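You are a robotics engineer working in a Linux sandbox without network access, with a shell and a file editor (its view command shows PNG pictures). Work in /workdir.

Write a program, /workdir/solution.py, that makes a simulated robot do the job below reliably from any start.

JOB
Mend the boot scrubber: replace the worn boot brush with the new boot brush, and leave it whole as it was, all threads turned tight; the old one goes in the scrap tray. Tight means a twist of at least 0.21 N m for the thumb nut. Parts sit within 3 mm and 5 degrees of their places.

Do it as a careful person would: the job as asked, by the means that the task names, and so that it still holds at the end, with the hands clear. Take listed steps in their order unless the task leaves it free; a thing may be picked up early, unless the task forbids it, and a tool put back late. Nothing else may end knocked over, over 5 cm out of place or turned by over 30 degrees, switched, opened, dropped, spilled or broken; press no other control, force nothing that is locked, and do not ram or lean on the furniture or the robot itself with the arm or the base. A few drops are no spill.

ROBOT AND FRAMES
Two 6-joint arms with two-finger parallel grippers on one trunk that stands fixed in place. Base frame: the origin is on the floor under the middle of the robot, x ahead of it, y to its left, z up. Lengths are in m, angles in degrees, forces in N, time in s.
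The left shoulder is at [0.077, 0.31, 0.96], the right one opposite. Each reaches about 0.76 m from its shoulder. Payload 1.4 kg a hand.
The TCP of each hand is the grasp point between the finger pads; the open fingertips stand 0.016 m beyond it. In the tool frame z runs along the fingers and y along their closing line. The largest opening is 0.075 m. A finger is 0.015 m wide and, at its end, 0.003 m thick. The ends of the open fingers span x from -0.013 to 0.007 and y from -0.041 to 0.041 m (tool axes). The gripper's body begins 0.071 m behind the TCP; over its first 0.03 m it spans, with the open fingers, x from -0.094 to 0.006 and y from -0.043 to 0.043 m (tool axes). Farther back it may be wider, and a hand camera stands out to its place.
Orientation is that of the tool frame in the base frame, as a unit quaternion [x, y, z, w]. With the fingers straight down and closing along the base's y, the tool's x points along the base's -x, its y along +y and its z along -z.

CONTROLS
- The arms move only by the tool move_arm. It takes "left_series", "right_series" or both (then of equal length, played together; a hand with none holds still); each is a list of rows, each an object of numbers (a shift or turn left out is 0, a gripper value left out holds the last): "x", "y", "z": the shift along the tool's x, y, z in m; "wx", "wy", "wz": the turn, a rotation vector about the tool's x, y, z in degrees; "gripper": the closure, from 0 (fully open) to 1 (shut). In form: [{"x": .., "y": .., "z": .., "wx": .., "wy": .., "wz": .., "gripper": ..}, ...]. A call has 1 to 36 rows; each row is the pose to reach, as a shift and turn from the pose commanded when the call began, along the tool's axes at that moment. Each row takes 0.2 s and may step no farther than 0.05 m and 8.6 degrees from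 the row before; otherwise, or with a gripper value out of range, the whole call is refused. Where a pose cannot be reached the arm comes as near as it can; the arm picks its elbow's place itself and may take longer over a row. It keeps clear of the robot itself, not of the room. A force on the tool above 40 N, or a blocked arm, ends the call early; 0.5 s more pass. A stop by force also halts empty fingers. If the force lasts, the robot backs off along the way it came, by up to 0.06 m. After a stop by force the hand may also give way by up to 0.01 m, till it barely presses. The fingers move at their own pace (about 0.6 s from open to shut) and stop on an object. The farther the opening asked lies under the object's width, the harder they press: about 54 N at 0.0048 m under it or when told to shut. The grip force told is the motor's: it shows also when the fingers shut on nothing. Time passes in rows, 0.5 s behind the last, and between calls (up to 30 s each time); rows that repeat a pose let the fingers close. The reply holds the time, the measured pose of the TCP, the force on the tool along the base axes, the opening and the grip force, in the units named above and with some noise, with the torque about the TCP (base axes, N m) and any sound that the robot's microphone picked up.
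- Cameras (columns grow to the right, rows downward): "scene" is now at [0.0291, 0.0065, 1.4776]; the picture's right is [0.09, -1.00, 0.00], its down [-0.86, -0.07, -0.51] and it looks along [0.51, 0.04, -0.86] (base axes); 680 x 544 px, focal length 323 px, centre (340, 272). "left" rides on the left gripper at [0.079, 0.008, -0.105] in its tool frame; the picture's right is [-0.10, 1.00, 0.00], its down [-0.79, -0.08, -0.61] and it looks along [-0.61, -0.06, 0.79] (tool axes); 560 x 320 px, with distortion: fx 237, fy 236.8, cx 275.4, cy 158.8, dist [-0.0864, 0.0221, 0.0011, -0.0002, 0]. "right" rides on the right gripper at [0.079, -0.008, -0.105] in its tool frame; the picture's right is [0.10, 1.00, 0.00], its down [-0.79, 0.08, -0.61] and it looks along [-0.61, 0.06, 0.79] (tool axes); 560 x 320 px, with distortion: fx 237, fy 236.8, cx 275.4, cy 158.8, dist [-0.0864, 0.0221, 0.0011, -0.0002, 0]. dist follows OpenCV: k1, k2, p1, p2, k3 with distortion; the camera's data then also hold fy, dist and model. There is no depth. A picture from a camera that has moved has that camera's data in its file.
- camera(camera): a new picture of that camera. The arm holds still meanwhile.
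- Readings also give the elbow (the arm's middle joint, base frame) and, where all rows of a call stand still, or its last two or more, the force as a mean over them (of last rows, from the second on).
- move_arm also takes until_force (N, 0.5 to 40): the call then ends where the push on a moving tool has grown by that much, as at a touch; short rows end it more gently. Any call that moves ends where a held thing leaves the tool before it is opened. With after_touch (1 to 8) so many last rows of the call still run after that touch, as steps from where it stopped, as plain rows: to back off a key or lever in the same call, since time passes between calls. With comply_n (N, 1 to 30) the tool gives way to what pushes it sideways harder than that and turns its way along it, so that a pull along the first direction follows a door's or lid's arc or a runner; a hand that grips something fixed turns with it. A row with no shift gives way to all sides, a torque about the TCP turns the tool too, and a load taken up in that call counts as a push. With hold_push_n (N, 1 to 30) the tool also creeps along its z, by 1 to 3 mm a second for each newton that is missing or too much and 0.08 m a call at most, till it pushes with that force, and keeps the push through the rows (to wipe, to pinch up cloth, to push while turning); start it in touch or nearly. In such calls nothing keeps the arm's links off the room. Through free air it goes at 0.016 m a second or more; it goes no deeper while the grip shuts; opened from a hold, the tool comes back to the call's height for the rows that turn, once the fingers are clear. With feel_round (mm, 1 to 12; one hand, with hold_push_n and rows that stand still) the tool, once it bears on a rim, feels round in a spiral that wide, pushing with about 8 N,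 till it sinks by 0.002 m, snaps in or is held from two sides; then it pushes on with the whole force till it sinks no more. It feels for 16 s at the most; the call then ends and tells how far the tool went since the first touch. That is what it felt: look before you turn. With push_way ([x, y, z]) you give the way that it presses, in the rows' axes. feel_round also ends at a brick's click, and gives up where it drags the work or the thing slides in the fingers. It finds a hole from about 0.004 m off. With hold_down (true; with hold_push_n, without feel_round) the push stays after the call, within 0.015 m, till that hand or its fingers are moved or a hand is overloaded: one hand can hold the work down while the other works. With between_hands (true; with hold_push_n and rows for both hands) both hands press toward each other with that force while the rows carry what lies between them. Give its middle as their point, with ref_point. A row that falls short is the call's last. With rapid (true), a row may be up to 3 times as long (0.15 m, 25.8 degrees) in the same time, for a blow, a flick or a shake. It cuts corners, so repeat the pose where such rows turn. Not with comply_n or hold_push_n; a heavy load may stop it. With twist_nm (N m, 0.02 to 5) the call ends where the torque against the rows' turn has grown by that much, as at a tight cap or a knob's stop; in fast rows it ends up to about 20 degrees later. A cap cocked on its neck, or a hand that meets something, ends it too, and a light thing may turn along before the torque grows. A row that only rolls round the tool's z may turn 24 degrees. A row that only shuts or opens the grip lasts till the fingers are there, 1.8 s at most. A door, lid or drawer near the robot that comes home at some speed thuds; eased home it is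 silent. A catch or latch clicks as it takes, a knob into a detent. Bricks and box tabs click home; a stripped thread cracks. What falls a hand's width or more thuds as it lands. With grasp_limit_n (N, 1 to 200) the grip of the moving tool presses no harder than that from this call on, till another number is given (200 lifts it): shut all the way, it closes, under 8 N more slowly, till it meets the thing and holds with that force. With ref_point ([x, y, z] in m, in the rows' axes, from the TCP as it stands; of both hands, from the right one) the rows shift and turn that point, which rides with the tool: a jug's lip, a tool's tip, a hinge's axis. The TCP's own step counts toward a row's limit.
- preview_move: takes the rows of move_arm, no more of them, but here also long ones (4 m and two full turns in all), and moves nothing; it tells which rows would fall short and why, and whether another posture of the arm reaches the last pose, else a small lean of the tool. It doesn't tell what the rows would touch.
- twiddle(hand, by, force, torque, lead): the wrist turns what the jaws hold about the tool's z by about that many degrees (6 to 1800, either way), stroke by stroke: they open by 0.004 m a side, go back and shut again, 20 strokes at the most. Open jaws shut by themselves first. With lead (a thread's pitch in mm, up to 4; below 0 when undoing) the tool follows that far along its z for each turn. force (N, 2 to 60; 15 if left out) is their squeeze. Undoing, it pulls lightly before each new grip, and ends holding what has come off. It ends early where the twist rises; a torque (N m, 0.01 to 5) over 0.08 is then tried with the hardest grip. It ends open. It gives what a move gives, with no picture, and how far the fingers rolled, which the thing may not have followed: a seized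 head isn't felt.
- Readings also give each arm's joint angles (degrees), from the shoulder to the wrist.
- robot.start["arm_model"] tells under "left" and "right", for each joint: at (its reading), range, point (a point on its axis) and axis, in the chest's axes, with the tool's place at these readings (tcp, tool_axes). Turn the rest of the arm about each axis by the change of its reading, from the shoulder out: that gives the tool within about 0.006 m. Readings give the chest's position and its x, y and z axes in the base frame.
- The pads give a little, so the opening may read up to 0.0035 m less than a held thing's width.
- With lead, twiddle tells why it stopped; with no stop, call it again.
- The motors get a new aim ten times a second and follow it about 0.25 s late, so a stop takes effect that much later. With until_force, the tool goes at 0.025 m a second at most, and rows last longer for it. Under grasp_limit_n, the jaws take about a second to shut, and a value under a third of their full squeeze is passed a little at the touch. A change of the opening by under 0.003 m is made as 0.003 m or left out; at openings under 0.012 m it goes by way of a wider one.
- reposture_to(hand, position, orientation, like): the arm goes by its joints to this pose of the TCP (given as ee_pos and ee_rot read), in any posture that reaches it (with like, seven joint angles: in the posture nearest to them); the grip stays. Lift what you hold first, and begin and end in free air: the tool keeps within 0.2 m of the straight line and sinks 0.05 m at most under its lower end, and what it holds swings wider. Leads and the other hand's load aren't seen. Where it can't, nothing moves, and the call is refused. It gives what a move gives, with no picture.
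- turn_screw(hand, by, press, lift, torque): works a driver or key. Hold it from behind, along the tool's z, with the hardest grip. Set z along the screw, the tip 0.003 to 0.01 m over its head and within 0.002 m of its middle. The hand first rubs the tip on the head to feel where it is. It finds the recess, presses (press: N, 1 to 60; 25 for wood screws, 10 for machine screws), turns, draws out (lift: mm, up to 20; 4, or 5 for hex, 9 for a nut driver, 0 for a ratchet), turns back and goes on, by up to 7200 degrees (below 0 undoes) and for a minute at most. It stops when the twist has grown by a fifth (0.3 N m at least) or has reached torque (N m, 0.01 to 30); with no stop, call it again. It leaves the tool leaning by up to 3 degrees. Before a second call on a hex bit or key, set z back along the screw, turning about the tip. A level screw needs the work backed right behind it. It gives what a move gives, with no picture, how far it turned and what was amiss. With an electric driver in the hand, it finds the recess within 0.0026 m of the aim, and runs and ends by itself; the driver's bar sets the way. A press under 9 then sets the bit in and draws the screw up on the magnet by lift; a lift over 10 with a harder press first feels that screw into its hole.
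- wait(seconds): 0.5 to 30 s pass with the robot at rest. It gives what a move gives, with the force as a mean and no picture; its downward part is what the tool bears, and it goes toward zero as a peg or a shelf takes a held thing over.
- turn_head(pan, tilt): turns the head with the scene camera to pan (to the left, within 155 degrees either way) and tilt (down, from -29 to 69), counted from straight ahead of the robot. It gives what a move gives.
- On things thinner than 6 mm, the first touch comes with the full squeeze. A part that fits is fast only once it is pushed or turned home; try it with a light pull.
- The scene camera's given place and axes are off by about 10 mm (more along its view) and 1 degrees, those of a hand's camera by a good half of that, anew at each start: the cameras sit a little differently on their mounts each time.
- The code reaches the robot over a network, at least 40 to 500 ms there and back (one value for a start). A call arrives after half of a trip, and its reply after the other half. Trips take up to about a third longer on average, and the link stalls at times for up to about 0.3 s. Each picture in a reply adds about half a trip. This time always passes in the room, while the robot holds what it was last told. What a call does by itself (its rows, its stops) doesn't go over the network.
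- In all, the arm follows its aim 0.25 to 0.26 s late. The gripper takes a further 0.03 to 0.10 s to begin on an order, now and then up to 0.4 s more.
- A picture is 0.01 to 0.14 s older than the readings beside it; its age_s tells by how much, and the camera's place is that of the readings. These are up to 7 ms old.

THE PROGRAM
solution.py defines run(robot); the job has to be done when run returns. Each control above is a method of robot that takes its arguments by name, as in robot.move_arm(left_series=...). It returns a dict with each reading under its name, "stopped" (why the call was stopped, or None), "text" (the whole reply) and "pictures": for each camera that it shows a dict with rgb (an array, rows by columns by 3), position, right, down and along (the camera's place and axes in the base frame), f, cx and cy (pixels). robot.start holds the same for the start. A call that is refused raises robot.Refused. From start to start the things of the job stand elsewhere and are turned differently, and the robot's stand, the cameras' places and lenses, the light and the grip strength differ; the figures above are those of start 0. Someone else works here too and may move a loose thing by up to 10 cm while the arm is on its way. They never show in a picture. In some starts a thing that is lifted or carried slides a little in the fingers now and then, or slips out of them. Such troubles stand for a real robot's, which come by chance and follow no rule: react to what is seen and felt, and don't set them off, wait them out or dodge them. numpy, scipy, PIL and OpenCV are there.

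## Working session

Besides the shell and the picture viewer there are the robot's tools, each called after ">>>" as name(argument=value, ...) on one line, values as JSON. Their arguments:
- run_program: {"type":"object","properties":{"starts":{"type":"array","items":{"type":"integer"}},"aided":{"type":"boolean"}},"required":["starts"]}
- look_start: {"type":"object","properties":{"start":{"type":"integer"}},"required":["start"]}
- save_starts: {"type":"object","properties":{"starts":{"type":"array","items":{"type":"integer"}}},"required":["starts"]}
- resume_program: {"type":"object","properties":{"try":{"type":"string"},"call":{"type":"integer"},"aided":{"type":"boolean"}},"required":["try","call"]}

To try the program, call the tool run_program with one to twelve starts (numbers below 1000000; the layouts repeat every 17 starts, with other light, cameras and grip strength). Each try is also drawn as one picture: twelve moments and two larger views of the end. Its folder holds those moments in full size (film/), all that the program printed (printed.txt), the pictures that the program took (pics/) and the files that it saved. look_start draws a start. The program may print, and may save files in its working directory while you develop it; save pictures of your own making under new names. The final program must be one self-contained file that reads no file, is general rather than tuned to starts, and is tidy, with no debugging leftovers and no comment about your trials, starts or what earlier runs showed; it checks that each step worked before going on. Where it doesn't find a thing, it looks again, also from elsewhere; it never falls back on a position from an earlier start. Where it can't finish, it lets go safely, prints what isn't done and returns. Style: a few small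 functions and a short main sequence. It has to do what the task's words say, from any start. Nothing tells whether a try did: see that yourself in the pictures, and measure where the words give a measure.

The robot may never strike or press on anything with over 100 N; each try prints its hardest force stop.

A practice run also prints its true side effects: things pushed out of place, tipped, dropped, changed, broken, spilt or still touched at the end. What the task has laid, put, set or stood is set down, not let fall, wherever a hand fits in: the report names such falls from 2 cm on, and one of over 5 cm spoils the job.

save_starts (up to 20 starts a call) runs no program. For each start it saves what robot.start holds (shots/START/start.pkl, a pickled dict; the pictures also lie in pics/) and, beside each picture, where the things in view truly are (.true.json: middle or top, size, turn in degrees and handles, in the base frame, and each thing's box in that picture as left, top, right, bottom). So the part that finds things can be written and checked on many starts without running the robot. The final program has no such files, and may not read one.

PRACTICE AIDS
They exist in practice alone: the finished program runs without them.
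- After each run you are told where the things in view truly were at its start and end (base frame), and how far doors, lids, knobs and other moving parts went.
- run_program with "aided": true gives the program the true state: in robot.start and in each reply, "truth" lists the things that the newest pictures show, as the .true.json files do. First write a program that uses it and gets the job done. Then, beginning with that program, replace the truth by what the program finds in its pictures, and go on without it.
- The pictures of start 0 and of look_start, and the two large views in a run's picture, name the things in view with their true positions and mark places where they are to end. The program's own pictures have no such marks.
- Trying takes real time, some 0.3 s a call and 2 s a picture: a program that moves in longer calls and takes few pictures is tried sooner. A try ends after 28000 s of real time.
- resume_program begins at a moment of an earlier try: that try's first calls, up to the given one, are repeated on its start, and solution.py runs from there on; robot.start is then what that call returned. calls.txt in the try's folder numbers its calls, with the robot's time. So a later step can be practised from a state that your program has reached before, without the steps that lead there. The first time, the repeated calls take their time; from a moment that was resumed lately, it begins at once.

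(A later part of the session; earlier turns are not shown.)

View /workdir/tmp/m.png

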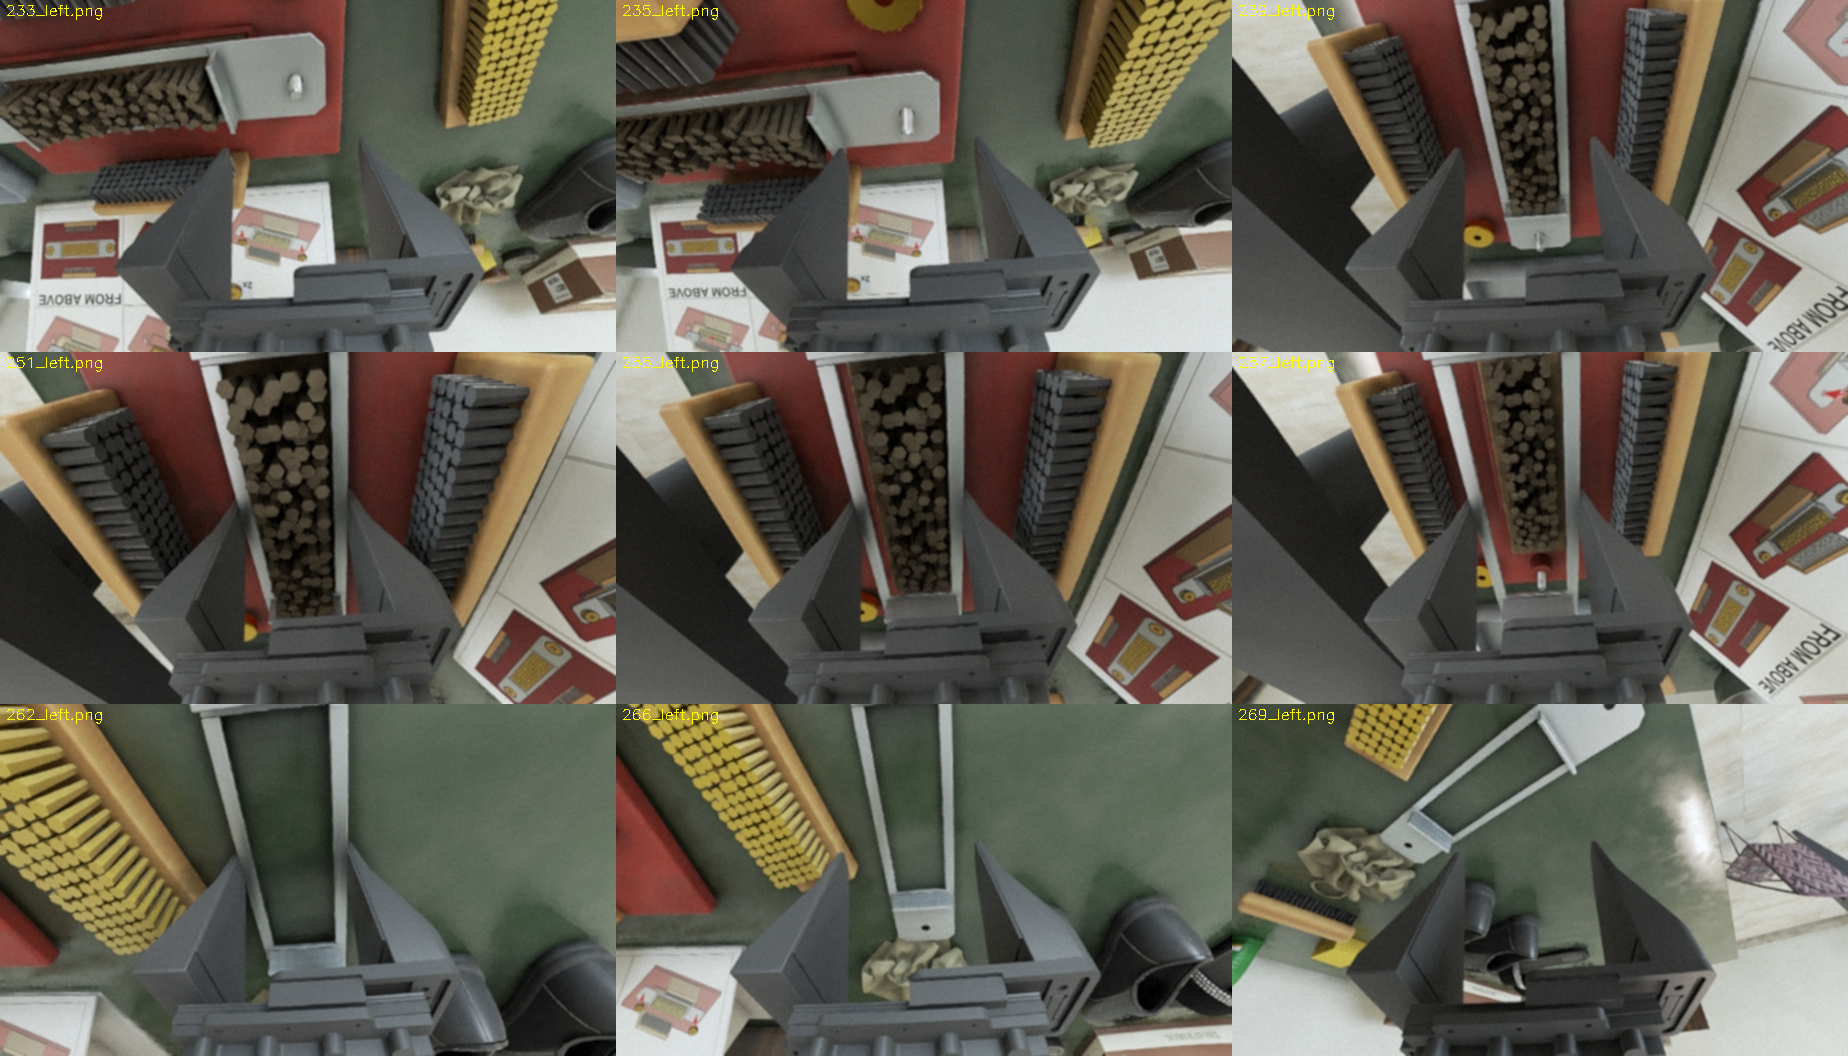

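```bash
cd /workdir && ls && ls src runs && cat src/a_geom.py src/b_shapes.py src/c_vision.py
```

```text
__pycache__
dev.py
dims.py
exp1.py
exp2.py
kin.py
lib0.py
mont.py
pics
runs
shots
solution.py
src
start0
t1.py
t2.py
t3.py
t4.py
t5.py
tmp
vis0.py
runs:
002_start0
003_start10
004_start10
004_start14
004_start3
004_start7
005_start10
006_start10
006_start3
006_start7
007_start10
008_start10
009_start10
010_start10
011_start10
012_start1
012_start10
012_start13
012_start14
012_start15
012_start8
013_start8
014_start10

src:
a_geom.py
b_shapes.py
c_vision.py
d_arm.py
e_world.py
g_calibrate.py
h_nuts.py
from copy import copy

import cv2
import numpy as np
from numpy.linalg import inv, norm
from scipy.optimize import least_squares
from scipy.spatial import ConvexHull
from scipy.spatial.transform import Rotation


class Failed(Exception):
    """A step did not work and cannot be made good."""


# ---------------------------------------------------------------- poses (4 x 4 matrices)

def shift(x=0.0, y=0.0, z=0.0):
    pose = np.eye(4)
    pose[:3, 3] = x, y, z
    return pose


def from_vector(v):
    """Pose from a shift and a rotation vector."""
    pose = shift(*v[:3])
    pose[:3, :3] = cv2.Rodrigues(np.array(v[3:], float))[0]
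    return pose


def to_vector(pose):
    return np.r_[pose[:3, 3], Rotation.from_matrix(pose[:3, :3]).as_rotvec()]


def turn(x=0.0, y=0.0, z=0.0):
    return from_vector(np.radians([0, 0, 0, x, y, z]))


def from_axes(axes, position):
    pose = shift(*position)
    pose[:3, :3] = Rotation.from_matrix(np.transpose(axes)).as_matrix()
    return pose


def apply(pose, points):
    return np.asarray(points) @ pose[:3, :3].T + pose[:3, 3]


def yaw_of(pose):
    return np.degrees(np.arctan2(pose[1, 0], pose[0, 0]))


def tilt_of(pose):
    return np.degrees(np.arccos(np.clip(pose[2, 2], -1, 1)))


def level(pose):
    return shift(*pose[:3, 3]) @ turn(z=yaw_of(pose))


def gap(a, b):
    """Distance (m) and angle (degrees) between two poses."""
    v = to_vector(inv(a) @ b)
    return norm(v[:3]), np.degrees(norm(v[3:]))


def between(a, b, t):
    return a @ from_vector(to_vector(inv(a) @ b) * t)


DOWN = turn(y=180)  # fingers down, hand camera on the robot's side


# ---------------------------------------------------------------- shapes of the things (mm)

COLOURS = dict(red=(160, 62, 56), wood=(210, 160, 98), brass=(160, 125, 30), steel=(150, 150, 143),
               black=(55, 54, 54), mud=(75, 62, 48), straw=(195, 165, 60), grey=(135, 137, 140),
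               hand=(85, 85, 87), bench=(82, 90, 74), wall=(190, 190, 185))
OPPONENT = np.array([[1, -1, 0], [0, 1, -1], [0.1, 0.2, 0.1]])  # red-green, yellow-blue, brightness


class Part:
    """A convex piece of one colour. Only a sharp one has an outline worth fitting."""

    def __init__(self, corners_mm, colour, sharp=True):
        self.corners = np.array(corners_mm, float) / 1000
        self.faces = np.unique(ConvexHull(self.corners).equations.round(7), axis=0)
        self.colour, self.sharp = OPPONENT @ COLOURS[colour], sharp

    def at(self, pose):
        moved = copy(self)
        moved.corners, moved.faces = apply(pose, self.corners), self.faces @ inv(pose)
        return moved


def box(xs, ys, zs, bevel=0.0):
    signs = np.array([[i, j, k] for i in (-1, 1) for j in (-1, 1) for k in (-1, 1)])
    middle, half = np.mean([xs, ys, zs], 1), np.ptp([xs, ys, zs], axis=1) / 2
    ways = np.vstack([np.eye(3), (1 - np.eye(3)) * 0.707]) if bevel else [np.zeros(3)]
    return np.vstack([middle + signs * (half - bevel + bevel * way) for way in ways])


def drum(rings, x=0.0):
    a = np.linspace(0, 2 * np.pi, 32, endpoint=False)
    return np.vstack([np.c_[x + r * np.cos(a), r * np.sin(a), np.full(32, z)] for r, z in rings])


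def hand_parts(opening, side):
    """The fingers and the gripper's body in the tool frame; the two hands mirror each other."""
    waist = [(7.4, 5.9, -12.8), (7.4, 0.3, -12.8), (-27.5, 0.3, -12.8), (-27.5, 3.9, -12.8)]
    tip = waist + [(x, y, 11.7) for x in (7.4, -1) for y in (-0.1, 1.9)] + [(-5.3, -0.1, 15.2)]
    pieces = [(box((-4, 5.9), (-20, 34.8), (-76, -64.2)) - [0, opening * 500, 0]) * [1, -side, 1]]
    for way, shoulder, (x, y, z) in ((side, (7.4, 22.2, -52.4), (4.5, 24.1, -70.1)),
                                     (-side, (7.4, 23.4, -55.5), (7.4, 23.8, -63.2))):
        root = waist + [shoulder, (x, y, z), (x, 5, z), (-58.3, 2.7, -47.1), (-80, 5, z), (-80, y, z)]
        pieces += [(np.array(piece) + [0, opening * 500, 0]) * [1, way, 1] for piece in (tip, root)]
    return [Part(p, "hand") for p in pieces] + [Part(box((-90, 1), (-42, 42), (-100, -68)), "hand", False)]


def base_parts():
    parts = [Part(box((-160, 160), (-100, 100), (4, 18.3), 1.5), "red")]
    for s in (-1, 1):
        parts += [Part(box((-70, 70), (84.4 * s, 98.2 * s), (18, 77.9), 2), "wood"),
                  Part(box((-62, 62), (60 * s, 85 * s), (38, 76)), "black", False)]
    return parts


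def frame_parts():
    corners = [(a * x, b * y, z) for x, y in ((145.4, 22), (137, 30.4))
               for a in (-1, 1) for b in (-1, 1) for z in (0.8, 2.8)]
    return [Part(corners, "steel")] + [Part(box((74 * s, 77 * s), (-28, 28), (3, 22)), "steel", False)
                                       for s in (-1, 1)]


def nut_parts():
    return [Part(drum([(15.5, 6.7), (15.5, 16.6), (15.1, 17)]), "brass")]


def brush_parts(worn):
    return [Part(box((-95, 95), (-26, 26), (0, 18), 2), "mud" if worn else "wood"),
            Part(box((-70, 70), (-21, 21), (18, 39 if worn else 44)), "mud" if worn else "straw", not worn)]


def tray_parts():
    return ([Part(box((-65, 65), (-120, 120), (0, 4)), "grey")]
            + [Part(box((62 * s, 65 * s), (-120, 120), (0, 30)), "grey") for s in (-1, 1)]
            + [Part(box((-65, 65), (117 * s, 120 * s), (0, 30)), "grey") for s in (-1, 1)])


# ---------------------------------------------------------------- fitting shapes to pictures

class View:
    """A picture with its lens and the camera's pose."""

    def __init__(self, picture, balance=(1, 1, 1)):
        self.rgb, self.hand = picture["rgb"], []
        self.pose = from_axes([picture[k] for k in ("right", "down", "along")], picture["position"])
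        self.focal = np.array([picture["f"], picture.get("fy", picture["f"])])
        self.centre = np.array([picture["cx"], picture["cy"]])
        self.lens = np.array(picture.get("dist", np.zeros(5)), float)
        colour = (self.rgb * np.array(balance) @ OPPONENT.T).astype(np.float32)
        self.colour = cv2.GaussianBlur(colour, (0, 0), 0.6)

    def pixels(self, points):
        x, y = np.moveaxis(points[..., :2] / np.maximum(points[..., 2:], 1e-3), -1, 0)
        k1, k2, p1, p2, k3 = self.lens
        r = np.minimum(x * x + y * y, 4)
        g = 1 + r * (k1 + r * (k2 + r * k3))
        return np.stack([x * g + 2 * p1 * x * y + p2 * (r + 2 * x * x),
                         y * g + 2 * p2 * x * y + p1 * (r + 2 * y * y)], -1) * self.focal + self.centre

    def shows(self, points, margin=4):
        uv = self.pixels(points)
        return ((uv > margin) & (uv < np.array(self.rgb.shape[1::-1]) - margin - 1)).all(-1) & (points[..., 2] > 0.02)

    def sample(self, uv):
        return cv2.remap(self.colour, uv.astype(np.float32), None, cv2.INTER_LINEAR, borderMode=cv2.BORDER_REPLICATE)


def depth_to(part, rays):
    """How far each ray from the origin goes before it enters the part (infinite if it misses)."""
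    slope = rays @ part.faces[:, :3].T
    reach = -part.faces[:, 3] / np.where(slope == 0, 1e-12, slope)
    enter, leave = np.where(slope < 0, reach, -np.inf).max(1), np.where(slope >= 0, reach, np.inf).min(1)
    return np.where((enter < leave) & (leave > 0), enter, np.inf)


def outline(part, step):
    """Points on the part's outline as seen from the origin, step radians apart, with outward normals."""
    points, towards = part.corners, -part.faces[np.argmax(part.faces[:, 3]), :3]
    if not part.sharp or (points @ towards).min() <= 0:
        return np.zeros((0, 6))
    flat = points @ np.linalg.svd([towards])[2][1:].T / (points @ towards)[:, None]
    start = points[cv2.convexHull((flat * 1000).astype(np.float32), returnPoints=False)[:, 0]]
    end = np.roll(start, -1, axis=0)
    normals = np.cross(start, end)
    length = norm(normals, axis=1) / norm(start, axis=1) / norm(end, axis=1)
    ends = np.cumsum(length)
    at = np.arange(step / 2, ends[-1], step)
    k = np.searchsorted(ends, at)
    t = ((ends[k] - at) / length[k])[:, None]
    normals = normals[k] / norm(normals[k], axis=1, keepdims=True)
    return np.c_[start[k] * t + end[k] * (1 - t), -normals * np.sign(normals @ points.mean(0))[:, None]]


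def visible_edges(view, parts, others, ground):
    """Outline points that nothing hides, their normals in the picture and the colour step expected there."""
    pixel, scene = 1 / view.focal[0], parts + others
    rims = [outline(part, 3 * pixel) for part in parts]
    owner, rims = np.repeat(np.arange(len(parts)), [len(r) for r in rims]), np.vstack(rims)
    seen = view.shows(rims[:, :3])
    points, outward, owner = rims[seen, :3], rims[seen, 3:], owner[seen]
    rays = points / norm(points, axis=1, keepdims=True)
    inside, outside = (np.array([depth_to(part, rays + s * 1.5 * pixel * outward) for part in scene]) for s in (-1, 1))
    colours = np.array([part.colour for part in scene])
    behind = np.where(np.isfinite(outside.min(0))[:, None], colours[outside.argmin(0)], OPPONENT @ COLOURS[ground])
    step = colours[owner] - behind
    keep = ((inside.argmin(0) == owner) & np.isfinite(inside.min(0))
            & (outside.min(0) > norm(points, axis=1) - 0.004) & (norm(step, axis=1) > 20))
    uv = view.pixels(points)
    normal = (view.pixels(points + 1e-4 * np.cross(outward, rays)) - uv)[:, ::-1] * [1, -1]
    normal *= np.sign(((view.pixels(points + 1e-4 * outward) - uv) * normal).sum(1, keepdims=True))
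    return points[keep], normal[keep] / norm(normal[keep], axis=1, keepdims=True), step[keep]


def match_edges(view, uv, normal, step, reach):
    """Search along each normal for the expected colour step: where it is, and how clear."""
    along = np.arange(-reach - 1, reach + 1.01, 0.5)
    lines = uv[:, None] + along[:, None] * normal[:, None]
    colour = np.mean([view.sample(lines + side * normal[:, None, ::-1] * [1, -1]) for side in (-1.5, 0, 1.5)], 0)
    change = (colour[:, :-4] - colour[:, 4:]) / norm(step, axis=1)[:, None, None]
    like = (change * step[:, None]).sum(2) / norm(step, axis=1)[:, None]
    unlike = np.sqrt(np.maximum((change ** 2).sum(2) - like ** 2, 0))
    left, middle, right, along = like[:, :-2], like[:, 1:-1], like[:, 2:], along[3:-3]
    score = np.minimum(like - unlike / 2, 0.35)[:, 1:-1] * (1 - 0.4 * (along / reach) ** 2)
    score = np.where((middle >= left) & (middle > right), score, -1)
    best = np.arange(len(uv)), score.argmax(1)
    fine = (left - right)[best] / np.minimum((left + right - 2 * middle)[best], -1e-6) / 4
    return uv + (along[best[1]] + np.clip(fine, -0.5, 0.5))[:, None] * normal, np.clip((score[best] - 0.06) / 0.15, 0, 1)


def fit_outline(view, parts, guess, spread, others=(), reach=12, ground="bench"):
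    """Pose of the parts in the camera's frame, near guess, and the share of their outline that was found.

    spread is the doubt about guess, in mm and degrees along the parts' own axes."""
    prior = np.diag(np.r_[np.array(spread[:3]) / 1000, np.radians(spread[3:])] ** -2.0)
    pose, nudges = guess, [from_vector(e) for e in np.eye(6) * 1e-5]
    for reach in np.r_[np.geomspace(reach, 3, 3 + int(reach / 5)), 3]:
        points, normal, step = visible_edges(view, [part.at(pose) for part in parts], list(others), ground)
        if len(points) < 10:
            return guess, 0.0
        found, clear = match_edges(view, view.pixels(points), normal, step, reach)
        local = apply(inv(pose), points)

        def misses(at):
            return ((view.pixels(apply(at, local)) - found) * normal).sum(1)

        for scale in np.maximum(0.6, reach / np.array([2, 4, 6, 8])):
            miss = misses(pose)
            slope = np.array([misses(pose @ nudge) - miss for nudge in nudges]) * 1e5
            weighted = slope * clear / (scale ** 2 + miss ** 2) / 4
            pull = weighted @ miss + prior @ to_vector(inv(guess) @ pose)
            pose = pose @ from_vector(-np.linalg.solve(weighted @ slope.T + prior, pull))
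    DEBUG("fit", view, view.pixels(apply(pose, local)), (clear > 0.2) & (abs(misses(pose)) < 1.2))
    return pose, np.mean((clear > 0.2) & (abs(misses(pose)) < 1.2))
```

```bash
cd /workdir && cat src/d_arm.py src/e_world.py
```

```text
# ---------------------------------------------------------------- the arms

JOINTS = [0, 1, 3, 4, 5, 6]  # the third of the seven readings is a blank
STICKING = np.radians([0.27, 0.7, 0.5, 0.4, 0.38, 0.35])  # how far a moving joint trails its command
FULL_OPENING, ROW_TIME = 0.075, 0.2


class Arm:
    """One arm. Poses are true tool poses: the joint readings corrected by what its camera has shown."""

    def __init__(self, robot, name):
        self.robot, self.name, self.side = robot, name, 1 if name == "left" else -1
        model, chest = robot.start["arm_model"][name], np.array(robot.start["chest position"])
        self.zero, self.limits = np.radians(model["at"])[JOINTS], np.radians(model["range"])[JOINTS]
        self.points, self.axes = np.array(model["point"])[JOINTS] + chest, np.array(model["axis"])[JOINTS]
        self.axes /= norm(self.axes, axis=1, keepdims=True)
        self.tool = from_axes(model["tool_axes"], model["tcp"] + chest)
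        self.offsets, self.balance = np.zeros(6), np.ones(3)
        self.read(robot.start)
        self.aim, self.closure = self.joints, 0.0
        self.drag, self.sag, self.learning = np.zeros(6), np.zeros(6), 1.0
        self.mount = inv(self.forward(self.joints)[0]) @ View(robot.start["pictures"][name]).pose

    def forward(self, joints):
        """Tool pose and Jacobian."""
        pose, axes, points = np.eye(4), [], []
        for axis, point, angle in zip(self.axes, self.points, joints - self.zero):
            axes.append(pose[:3, :3] @ axis)
            points.append(apply(pose, point))
            pose = pose @ from_vector(np.r_[point, axis * angle]) @ shift(*-point)
        pose = pose @ self.tool
        return pose, np.c_[np.cross(axes, pose[:3, 3] - points), axes].T

    def inverse(self, goal, joints):
        """Joint angles for a tool pose, limits aside, or None if the arm is too short."""
        for _ in range(25):
            pose, jacobian = self.forward(joints)
            miss = np.r_[goal[:3, 3] - pose[:3, 3], cv2.Rodrigues(goal[:3, :3] @ pose[:3, :3].T)[0][:, 0]]
            if abs(miss).max() < 1e-5:
                return joints
            step = np.linalg.solve(jacobian.T @ jacobian + 1e-6 * np.eye(6), jacobian.T @ miss)
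            joints = joints + step * min(1, 0.5 / abs(step).max())
        return None

    def bearing(self, pose):
        return np.degrees(np.arctan2(*(pose[:2, 3] - self.points[0, :2])[::-1]))

    def solve(self, goal):
        """The joint readings at which the tool is truly at goal, or None."""
        azimuth = np.radians(self.bearing(goal))
        roll = (np.radians(yaw_of(goal @ DOWN)) - azimuth + np.pi) % (2 * np.pi) - np.pi
        joints = self.inverse(goal, np.array([azimuth * self.axes[0, 2], 0.6, 1.2, 1.1, np.pi / 2, roll * self.side]))
        return None if joints is None else joints - self.offsets

    def slack(self, *goals):
        """Degrees left to the nearest joint limit over these poses; negative if one is out of reach."""
        worst = np.inf
        for goal in goals:
            joints = self.solve(goal)
            if joints is None:
                return -90.0
            worst = min(worst, np.degrees(np.minimum(joints - self.limits[:, 0], self.limits[:, 1] - joints).min()))
        return worst

    def read(self, reply):
        self.reply, self.opening = reply, reply[self.name + "_gripper_width"]
        self.force, self.twist = np.array(reply[self.name + "_ft_force"]), reply[self.name + "_ft_torque"][2]
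        told = from_axes(Rotation.from_quat(reply[self.name + "_ee_rot"]).as_matrix().T, reply[self.name + "_ee_pos"])
        rough = np.radians(reply[self.name + "_joint angles"])[JOINTS]
        fine = self.inverse(told, rough)
        self.joints = rough if fine is None else rough + np.clip(fine - rough, -0.005, 0.005)

    @property
    def pose(self):
        return self.forward(self.joints + self.offsets)[0]

    def send(self, aims, closures, **options):
        """Play joint commands as the rows of one call."""
        start, rows = inv(self.forward(self.aim)[0]), []
        for aim, closure in zip(aims, closures):
            v = to_vector(start @ self.forward(aim)[0])
            rows.append(dict(zip(("x", "y", "z", "wx", "wy", "wz", "gripper"),
                                 np.r_[v[:3], np.degrees(v[3:]), closure].tolist())))
        self.read(self.robot.move_arm(**{self.name + "_series": rows}, **options))
        self.aim, self.closure = aims[-1], closures[-1]
        whole = not self.reply["stopped"] and "out of reach" not in self.reply["text"]
        if not whole or "hold_push_n" in options:
            self.aim, self.drag, self.sag, self.learning = self.joints, np.zeros(6), np.zeros(6), 1.0
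        DEBUG("move", self, options, len(rows))
        return whole

    def play(self, path, closures=None, touching=False, **options):
        """Follow joint postures, aiming past each by what friction and load hold back. True if nothing stopped it."""
        rows, at = [(self.aim, self.closure)], self.joints
        longest, widest = (0.05, 25) if options.get("rapid") else (0.048, 8.4)
        for joints, closure in zip(path, closures or [self.closure] * len(path)):
            last, moves = rows[-1][0], abs(joints - at) > 0.001
            self.drag, at = np.where(moves, np.sign(joints - at) * STICKING, self.drag), np.where(moves, joints, at)
            aim = np.where(moves, at + self.drag + self.sag, last)
            aim = np.clip(aim, self.limits[:, 0] + 0.006, self.limits[:, 1] - 0.006)
            distance, angle = gap(self.forward(last)[0], self.forward(aim)[0])
            count = int(max(distance / longest, angle / widest) * 1.03) + 1
            rows += [(last + (aim - last) * (k + 1) / count, closure) for k in range(count)]
        whole = all(self.send(*zip(*rows[k:k + 36]), **options) for k in range(1, len(rows), 36))
        if whole and not touching:
            self.sag = self.sag + self.learning * (self.aim - self.drag - self.sag - self.joints)
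            self.learning = 0.6
        return whole

    def postures(self, poses):
        path = [self.solve(pose) for pose in poses]
        if any(joints is None for joints in path):
            raise Failed("a place is out of reach")
        return path

    def travel(self, *goals):
        """Go by the joints through these poses."""
        path = [self.joints]
        for joints in self.postures(goals):
            poses = [self.forward(path[-1] + (joints - path[-1]) * t)[0] for t in np.linspace(0, 1, 5)]
            count = int(max(max(d / 0.035, a / 14) for d, a in map(gap, poses, poses[1:])) * 4) + 1
            path += list(np.linspace(path[-1], joints, count + 1)[1:])
        return self.play(path[1:], rapid=True)

    def line(self, *goals, speed=0.08, **options):
        """Move the tool in straight lines through these poses."""
        poses = [self.pose]
        for goal in goals:
            start, (distance, angle) = poses[-1], gap(poses[-1], goal)
            count = int(max(distance / speed / ROW_TIME, angle / 6)) + 1
            poses += [between(start, goal, (k + 1) / count) for k in range(count)]
        return self.play(self.postures(poses[1:]), **options)

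    def settle(self, goal, within=0.001):
        """Creep up on goal till the readings say that the tool is there."""
        for _ in range(6):
            distance, angle = gap(self.pose, goal)
            if distance < within and angle < 0.7:
                return
            self.line(goal)

    def grip(self, opening):
        """Open the fingers so far, or shut them hard; returns the opening reached."""
        self.send([self.aim], [1 - opening / FULL_OPENING])
        self.learning = 1.0
        return self.opening

    def snap(self):
        view = View(self.robot.camera(camera=self.name)["pictures"][self.name], self.balance)
        view.pose = self.pose @ self.mount
        view.hand = [part.at(inv(self.mount)) for part in hand_parts(self.opening, self.side)]
        return view


# ---------------------------------------------------------------- what is known of the bench

BENCH = 0.78
BRUSH_SEAT, FRAME_SEAT, NUT_SEAT, STUD_TOP, PLATE_TOP = 0.019, 0.037, 0.040, 0.057, 0.0183
STUD_SPAN, PITCH, THREAD_LENGTH = 0.125, 0.00125, 0.0075


class Thing:
    """Something on the bench. Its own origin is the middle of its foot."""

    def __init__(self, name, parts, width=0.0):
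        self.name, self.parts, self.width, self.pose = name, parts, width, None


class World:
    def __init__(self, robot):
        self.robot = robot
        self.left, self.right = self.arms = Arm(robot, "left"), Arm(robot, "right")
        self.base, self.frame = Thing("scrubber", base_parts()), Thing("frame", frame_parts(), 0.06)
        self.worn, self.new = (Thing(age + " brush", brush_parts(age == "worn"), 0.052) for age in ("worn", "new"))
        self.nuts = [Thing(side + " nut", nut_parts(), 0.031) for side in ("left", "right")]
        self.tray = Thing("scrap tray", tray_parts())
        self.things = [self.base, self.frame, self.worn, self.new, self.tray] + self.nuts
        self.seats = {self.frame: shift(z=FRAME_SEAT), self.worn: shift(z=BRUSH_SEAT), self.new: shift(z=BRUSH_SEAT),
                      self.nuts[0]: shift(-STUD_SPAN, 0, NUT_SEAT), self.nuts[1]: shift(STUD_SPAN, 0, NUT_SEAT)}
        self.scrubber = [self.base, self.frame, self.worn] + self.nuts  # the base and what rests on it

    def fit(self, view, group, spread, reach=12, need=0.45):
        """Correct the place of a group of things, as one body, from a picture. False if it isn't seen there."""
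        anchor, camera = group[0].pose, inv(view.pose)
        parts = [part.at(inv(anchor) @ thing.pose) for thing in group for part in thing.parts]
        others = [part.at(camera @ thing.pose) for thing in self.things
                  if thing not in group and thing.pose is not None for part in thing.parts]
        seen, share = fit_outline(view, parts, camera @ anchor, spread, others + view.hand, reach)
        DEBUG("look", [t.name for t in group][:1], round(share, 2), to_vector(inv(anchor) @ view.pose @ seen) * ([1000] * 3 + [57.3] * 3))
        if share >= need:
            for thing in group:
                thing.pose = view.pose @ seen @ inv(anchor) @ thing.pose
        return share >= need
```

```bash
cd /workdir && cat src/g_calibrate.py src/h_nuts.py dev.py exp2.py
```

```text
# ---------------------------------------------------------------- getting to know the arms

def home(arm):
    return shift(0.27, 0.3 * arm.side, 1.0) @ DOWN


def raised(arm):
    """Out of the head camera's way, with the fingers in front of the wall."""
    return shift(0.40, 0.3 * arm.side, 1.15) @ turn(y=-80) @ DOWN


def hand_at(place, yaw, lean=0.0):
    """Tool pose over a place: turned to yaw, then leaning about the fingers' closing line, camera side down."""
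    return shift(*place[:3, 3]) @ turn(z=yaw) @ turn(y=-lean) @ DOWN


def find_camera_mount(arm):
    """Where the hand camera truly sits, from how it sees its own fingers."""
    arm.line(shift(z=max(0.0, 1.0 - arm.pose[2, 3])) @ arm.pose, speed=0.15)
    arm.travel(home(arm), raised(arm))
    for opening, reach in ((FULL_OPENING, 24), (0.02, 6), (FULL_OPENING, 6)):
        arm.grip(opening)
        seen, share = fit_outline(arm.snap(), hand_parts(arm.opening, arm.side), inv(arm.mount),
                                  (5, 5, 5, 0.5, 0.5, 0.5), reach=reach, ground="wall")
        DEBUG("mount", share, to_vector(inv(arm.mount) @ inv(seen)) * 1000)
        arm.mount = inv(seen)


def find_joint_offsets(world, arm):
    """What the joint readings are off by, from how the scrubber looks from several postures."""
    first, sightings = level(world.base.pose), []
    arm.travel(home(arm))
    for u, v, z, lean, roll in ((.08, -.06, .16, 15, 0), (.16, -.02, .14, 15, -50), (.04, -.02, .14, 5, 45),
                                (.10, -.03, .14, 35, 25), (.125, 0, .11, 10, -25)):
        place = world.base.pose @ shift(-u * arm.side, v, z)
        poses = [hand_at(place, arm.bearing(place) + roll * arm.side, more) for more in range(lean, 50, 5)]
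        poses = [pose for pose in poses if arm.slack(pose) > 3]
        if not poses:
            continue
        arm.travel(poses[0])
        if not world.fit(arm.snap(), world.scrubber, (20, 20, 20, 6, 6, 6), 16 if sightings else 30):
            continue
        sightings.append((arm.joints, inv(arm.pose) @ world.base.pose))

        def misses(x):
            base = first @ from_vector(x[6:])
            return np.r_[np.ravel([to_vector(inv(arm.forward(joints + x[:6])[0] @ seen) @ base) / ([.001] * 3 + [.004] * 3)
                                   for joints, seen in sightings]), x[:6] / 0.03, x[6:] / [.01, .01, .002, .001, .001, .03]]

        best = least_squares(misses, np.zeros(12), loss="soft_l1")
        arm.offsets, change = best.x[:6], first @ from_vector(best.x[6:]) @ inv(world.base.pose)
        for thing in world.scrubber:
            thing.pose = change @ thing.pose
        DEBUG("cal", np.degrees(arm.offsets), best.x[6:] * 1000, np.abs(best.fun[:-12]).max())
    if len(sightings) < 3:
        raise Failed(f"the {arm.name} hand's camera does not find the scrubber")


# ---------------------------------------------------------------- the thumb nuts

PAD = shift(z=0.009)  # the spot on the finger pads that takes hold
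NUT_HOLD, NUT_OPENING = shift(z=0.012), 0.048
TIGHT = 0.65  # N m as read; the joints' friction makes up to 0.25 of it


def on_nut(nut, yaw, lean, rise=0.0):
    return shift(z=rise) @ hand_at(nut.pose @ NUT_HOLD, yaw, lean) @ inv(PAD)


def plan_strokes(arm, nut):
    """The least lean that leaves a wide stroke about the nut, and that stroke's yaws, anticlockwise."""
    best = 0, []
    for lean in range(0, 31, 5):
        run = []
        for yaw in arm.bearing(nut.pose) + np.arange(-100, 101, 100 / 6):
            run = run + [yaw] if arm.slack(on_nut(nut, yaw, lean), on_nut(nut, yaw, lean, 0.03)) > 3 else []
            if len(run) > len(best[1]):
                best = lean, run
        if len(best[1]) > 10:
            break
    if len(best[1]) < 4:
        raise Failed(f"the {nut.name} is out of reach")
    return best


def holds(arm, thing):
    return abs(arm.opening - thing.width) < 0.004


def take_hold_of_nut(world, arm, nut, yaw, lean):
    """With the fingers open round the nut: centre them by sight and shut them."""
    world.fit(arm.snap(), [nut], (2, 2, 0.7, 0.1, 0.1, 0.1), 8)
    arm.settle(on_nut(nut, yaw, lean), 0.002)
    arm.grip(0)
    if not holds(arm, nut):
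        raise Failed(f"the fingers missed the {nut.name}")


def swing_back(arm, nut, yaws, lean):
    arm.grip(NUT_OPENING)
    arm.play(arm.postures([on_nut(nut, yaw, lean) for yaw in yaws]), rapid=True)


def unscrew(world, arm, nut):
    """Turn the nut off its stud, pulling lightly, and lift it clear."""
    lean, yaws = plan_strokes(arm, nut)
    DEBUG("strokes", lean, yaws[0] - arm.bearing(nut.pose), yaws[-1] - arm.bearing(nut.pose))
    arm.grip(NUT_OPENING)
    arm.travel(on_nut(nut, yaws[0], lean, 0.03))
    world.fit(arm.snap(), world.scrubber, (4, 4, 2, 0.3, 0.3, 1))
    arm.line(on_nut(nut, yaws[0], lean))
    for _ in range(int(4000 / (yaws[-1] - yaws[0]))):
        take_hold_of_nut(world, arm, nut, yaws[0], lean)
        held = arm.pose
        nut.pose = shift(z=PITCH * (yaws[-1] - yaws[0]) / 360) @ nut.pose
        arm.play(arm.postures([on_nut(nut, yaw, lean, 0.006) for yaw in yaws[1:]]), touching=True, rapid=True)
        DEBUG("rise", (arm.pose[2, 3] - held[2, 3]) * 1000)
        if arm.pose[2, 3] - held[2, 3] > 0.004:
            arm.line(on_nut(nut, yaws[-1], lean, 0.012), touching=True)
            if arm.pose[2, 3] - held[2, 3] > 0.008:
                arm.line(on_nut(nut, yaws[-1], lean, 0.022))
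                return lean
        swing_back(arm, nut, yaws[::-1], lean)
    raise Failed(f"the {nut.name} does not come off")


"""development helpers: join the sources, log to files"""
import glob,pickle,os,cv2,numpy as np
def source(): return ''.join(open(f).read() for f in sorted(glob.glob('/workdir/src/*.py')))
N=[0]; LOGF=[None]; FITS=[]
def log(*a):
    if LOGF[0] is None: LOGF[0]=open('dbg.txt','a')
    with np.printoptions(precision=2,suppress=True,linewidth=200):
        print(*a,file=LOGF[0],flush=True)
def overlay(view,uv,ok,s=2):
    im=cv2.resize(view.rgb[:,:,::-1],None,fx=s,fy=s,interpolation=cv2.INTER_CUBIC)
    for p,o in zip(uv,ok):
        cv2.circle(im,tuple((((p+0.5)*s-0.5)*16).astype(int)),16,(0,255,0) if o else (255,0,255),-1,cv2.LINE_AA,4)
    return im
SAVE=[True]
def DEBUG(kind,*a):
    if kind=='fit':
        FITS.append(a); del FITS[:-40]
        if SAVE[0]:
            N[0]+=1; os.makedirs('fits',exist_ok=True); cv2.imwrite('fits/%03d.jpg'%N[0],overlay(*a)); log('   fit',N[0],round(float(np.mean(a[2])),2),len(a[2]))
    elif kind=='move':
        arm,opt,n=a; r=arm.reply
        ex=[l for l in r['text'].split('\n') if not l.startswith(('left_','right_','time','chest','head','left joints','right joints'))]
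        log('  t%.1f'%r['time_s'],arm.name[0],'n',n,arm.pose[:3,3]*1000,'F',arm.force,'Tz',r[arm.name+'_ft_torque'][2],'w',round(arm.opening*1000,1),'g',r[arm.name+'_grip_force'],opt or '',*ex)
    else: log(kind,*a)
def load(g):
    g['DEBUG']=DEBUG; g['log']=log
    exec(compile(source(),'joined','exec'),g)
class Proxy:
    """counts calls; keeps the newest truth"""
    def __init__(s,robot,n=0):
        s.r=robot; s.n=n; s.start=robot.start; s.Refused=robot.Refused; s.truth={}; s.note(robot.start)
    def note(s,rep):
        for t in rep.get('truth') or []:
            k=t['name']
            if k=='thumb nut':
                old=[kk for kk in s.truth if kk.startswith('nut')]
                near=[kk for kk in old if np.linalg.norm(np.array(s.truth[kk]['centre'])-t['centre'])<0.02]
                k=near[0] if near else 'nut%d'%len(old)
            s.truth[k]=t
        s.last=rep
    def __getattr__(s,k):
        f=getattr(s.r,k)
        def g(**a):
            rep=f(**a); s.n+=1; s.note(rep); return rep
        return g
def short(rep,*keys):
    return [(t['name'][:9],*[round(c*1000) for c in t['centre']],t.get('yaw'),t.get('tilt')) for t in rep.get('truth') or [] if 'centre' in t and any(k in t['name'] for k in keys)]
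def save(world,tag):
    st={'n':world.robot.n,'arms':[{k:v for k,v in a.__dict__.items() if k not in('robot','reply')} for a in world.arms],
        'poses':[t.pose for t in world.things],'scrubber':[world.things.index(t) for t in world.scrubber],'extra':{k:v for k,v in world.__dict__.items() if isinstance(v,(np.ndarray,float,int))}}
    pickle.dump(st,open('state_%s.pkl'%tag,'wb')); log('== saved',tag,'call',world.robot.n)
def restore(g,robot,start,path):
    st=pickle.load(open(path,'rb'))
    class R: pass
    R.start=pickle.load(open('/workdir/shots/%d/start.pkl'%start,'rb'))
    w=g['World'](R); w.robot=Proxy(robot,st['n'])
    for a,d in zip(w.arms,st['arms']): a.__dict__.update(d); a.robot=w.robot
    for t,p in zip(w.things,st['poses']): t.pose=p
    w.scrubber=[w.things[i] for i in st['scrubber']]; w.__dict__.update(st['extra'])
    return w
def from_truth(g,w):
    T=w.robot.truth; sh,tu=g['shift'],g['turn']
    P=lambda k: sh(*T[k]['centre'][:2],.78)@tu(z=T[k]['yaw'])
    w.base.pose=P('scrubber base'); w.new.pose=P('new boot brush'); w.tray.pose=P('scrap tray')
    for t in w.scrubber[1:]: t.pose=w.base.pose@w.seats[t]
import sys; sys.path.insert(0,'/workdir')
import dev,pickle; dev.load(globals())
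def run(robot):
    robot=dev.Proxy(robot); w=World(robot)
    for a in w.arms: find_camera_mount(a)
    r=robot.camera(camera='scene'); dev.from_truth(globals(),w)
    for arm,nut in zip(w.arms,w.nuts):
        find_joint_offsets(w,arm)
        lean=unscrew(w,arm,nut)
        nut.pose=level(arm.pose@PAD@DOWN)@inv(NUT_HOLD)
        yaw=-0.+yaw_of(w.base.pose)+90
        arm.play(arm.postures([on_nut(nut,y,lean) for y in np.linspace(yaw_of(arm.pose@DOWN),yaw,9)]),rapid=True)
        nut.pose=level(w.base.pose@shift(-.125*arm.side,-.068,PLATE_TOP))
        arm.line(on_nut(nut,yaw,lean,.05),on_nut(nut,yaw,lean,.008)); arm.snap(); arm.line(on_nut(nut,yaw,lean,-.004),touching=True,speed=.03)
        arm.grip(NUT_OPENING); arm.line(on_nut(nut,yaw,lean,.06)); arm.snap(); log(dev.short(robot.last,'nut','base'))
        w.scrubber.remove(nut)
        try: log(robot.preview_move(**{arm.name+'_series':[dict(x=.2),dict(x=.25,y=.25*arm.side*-1),dict(wz=170)]}))
        except robot.Refused as e: log('refused',e)
        arm.travel(home(arm)); dev.save(w,arm.name)
```

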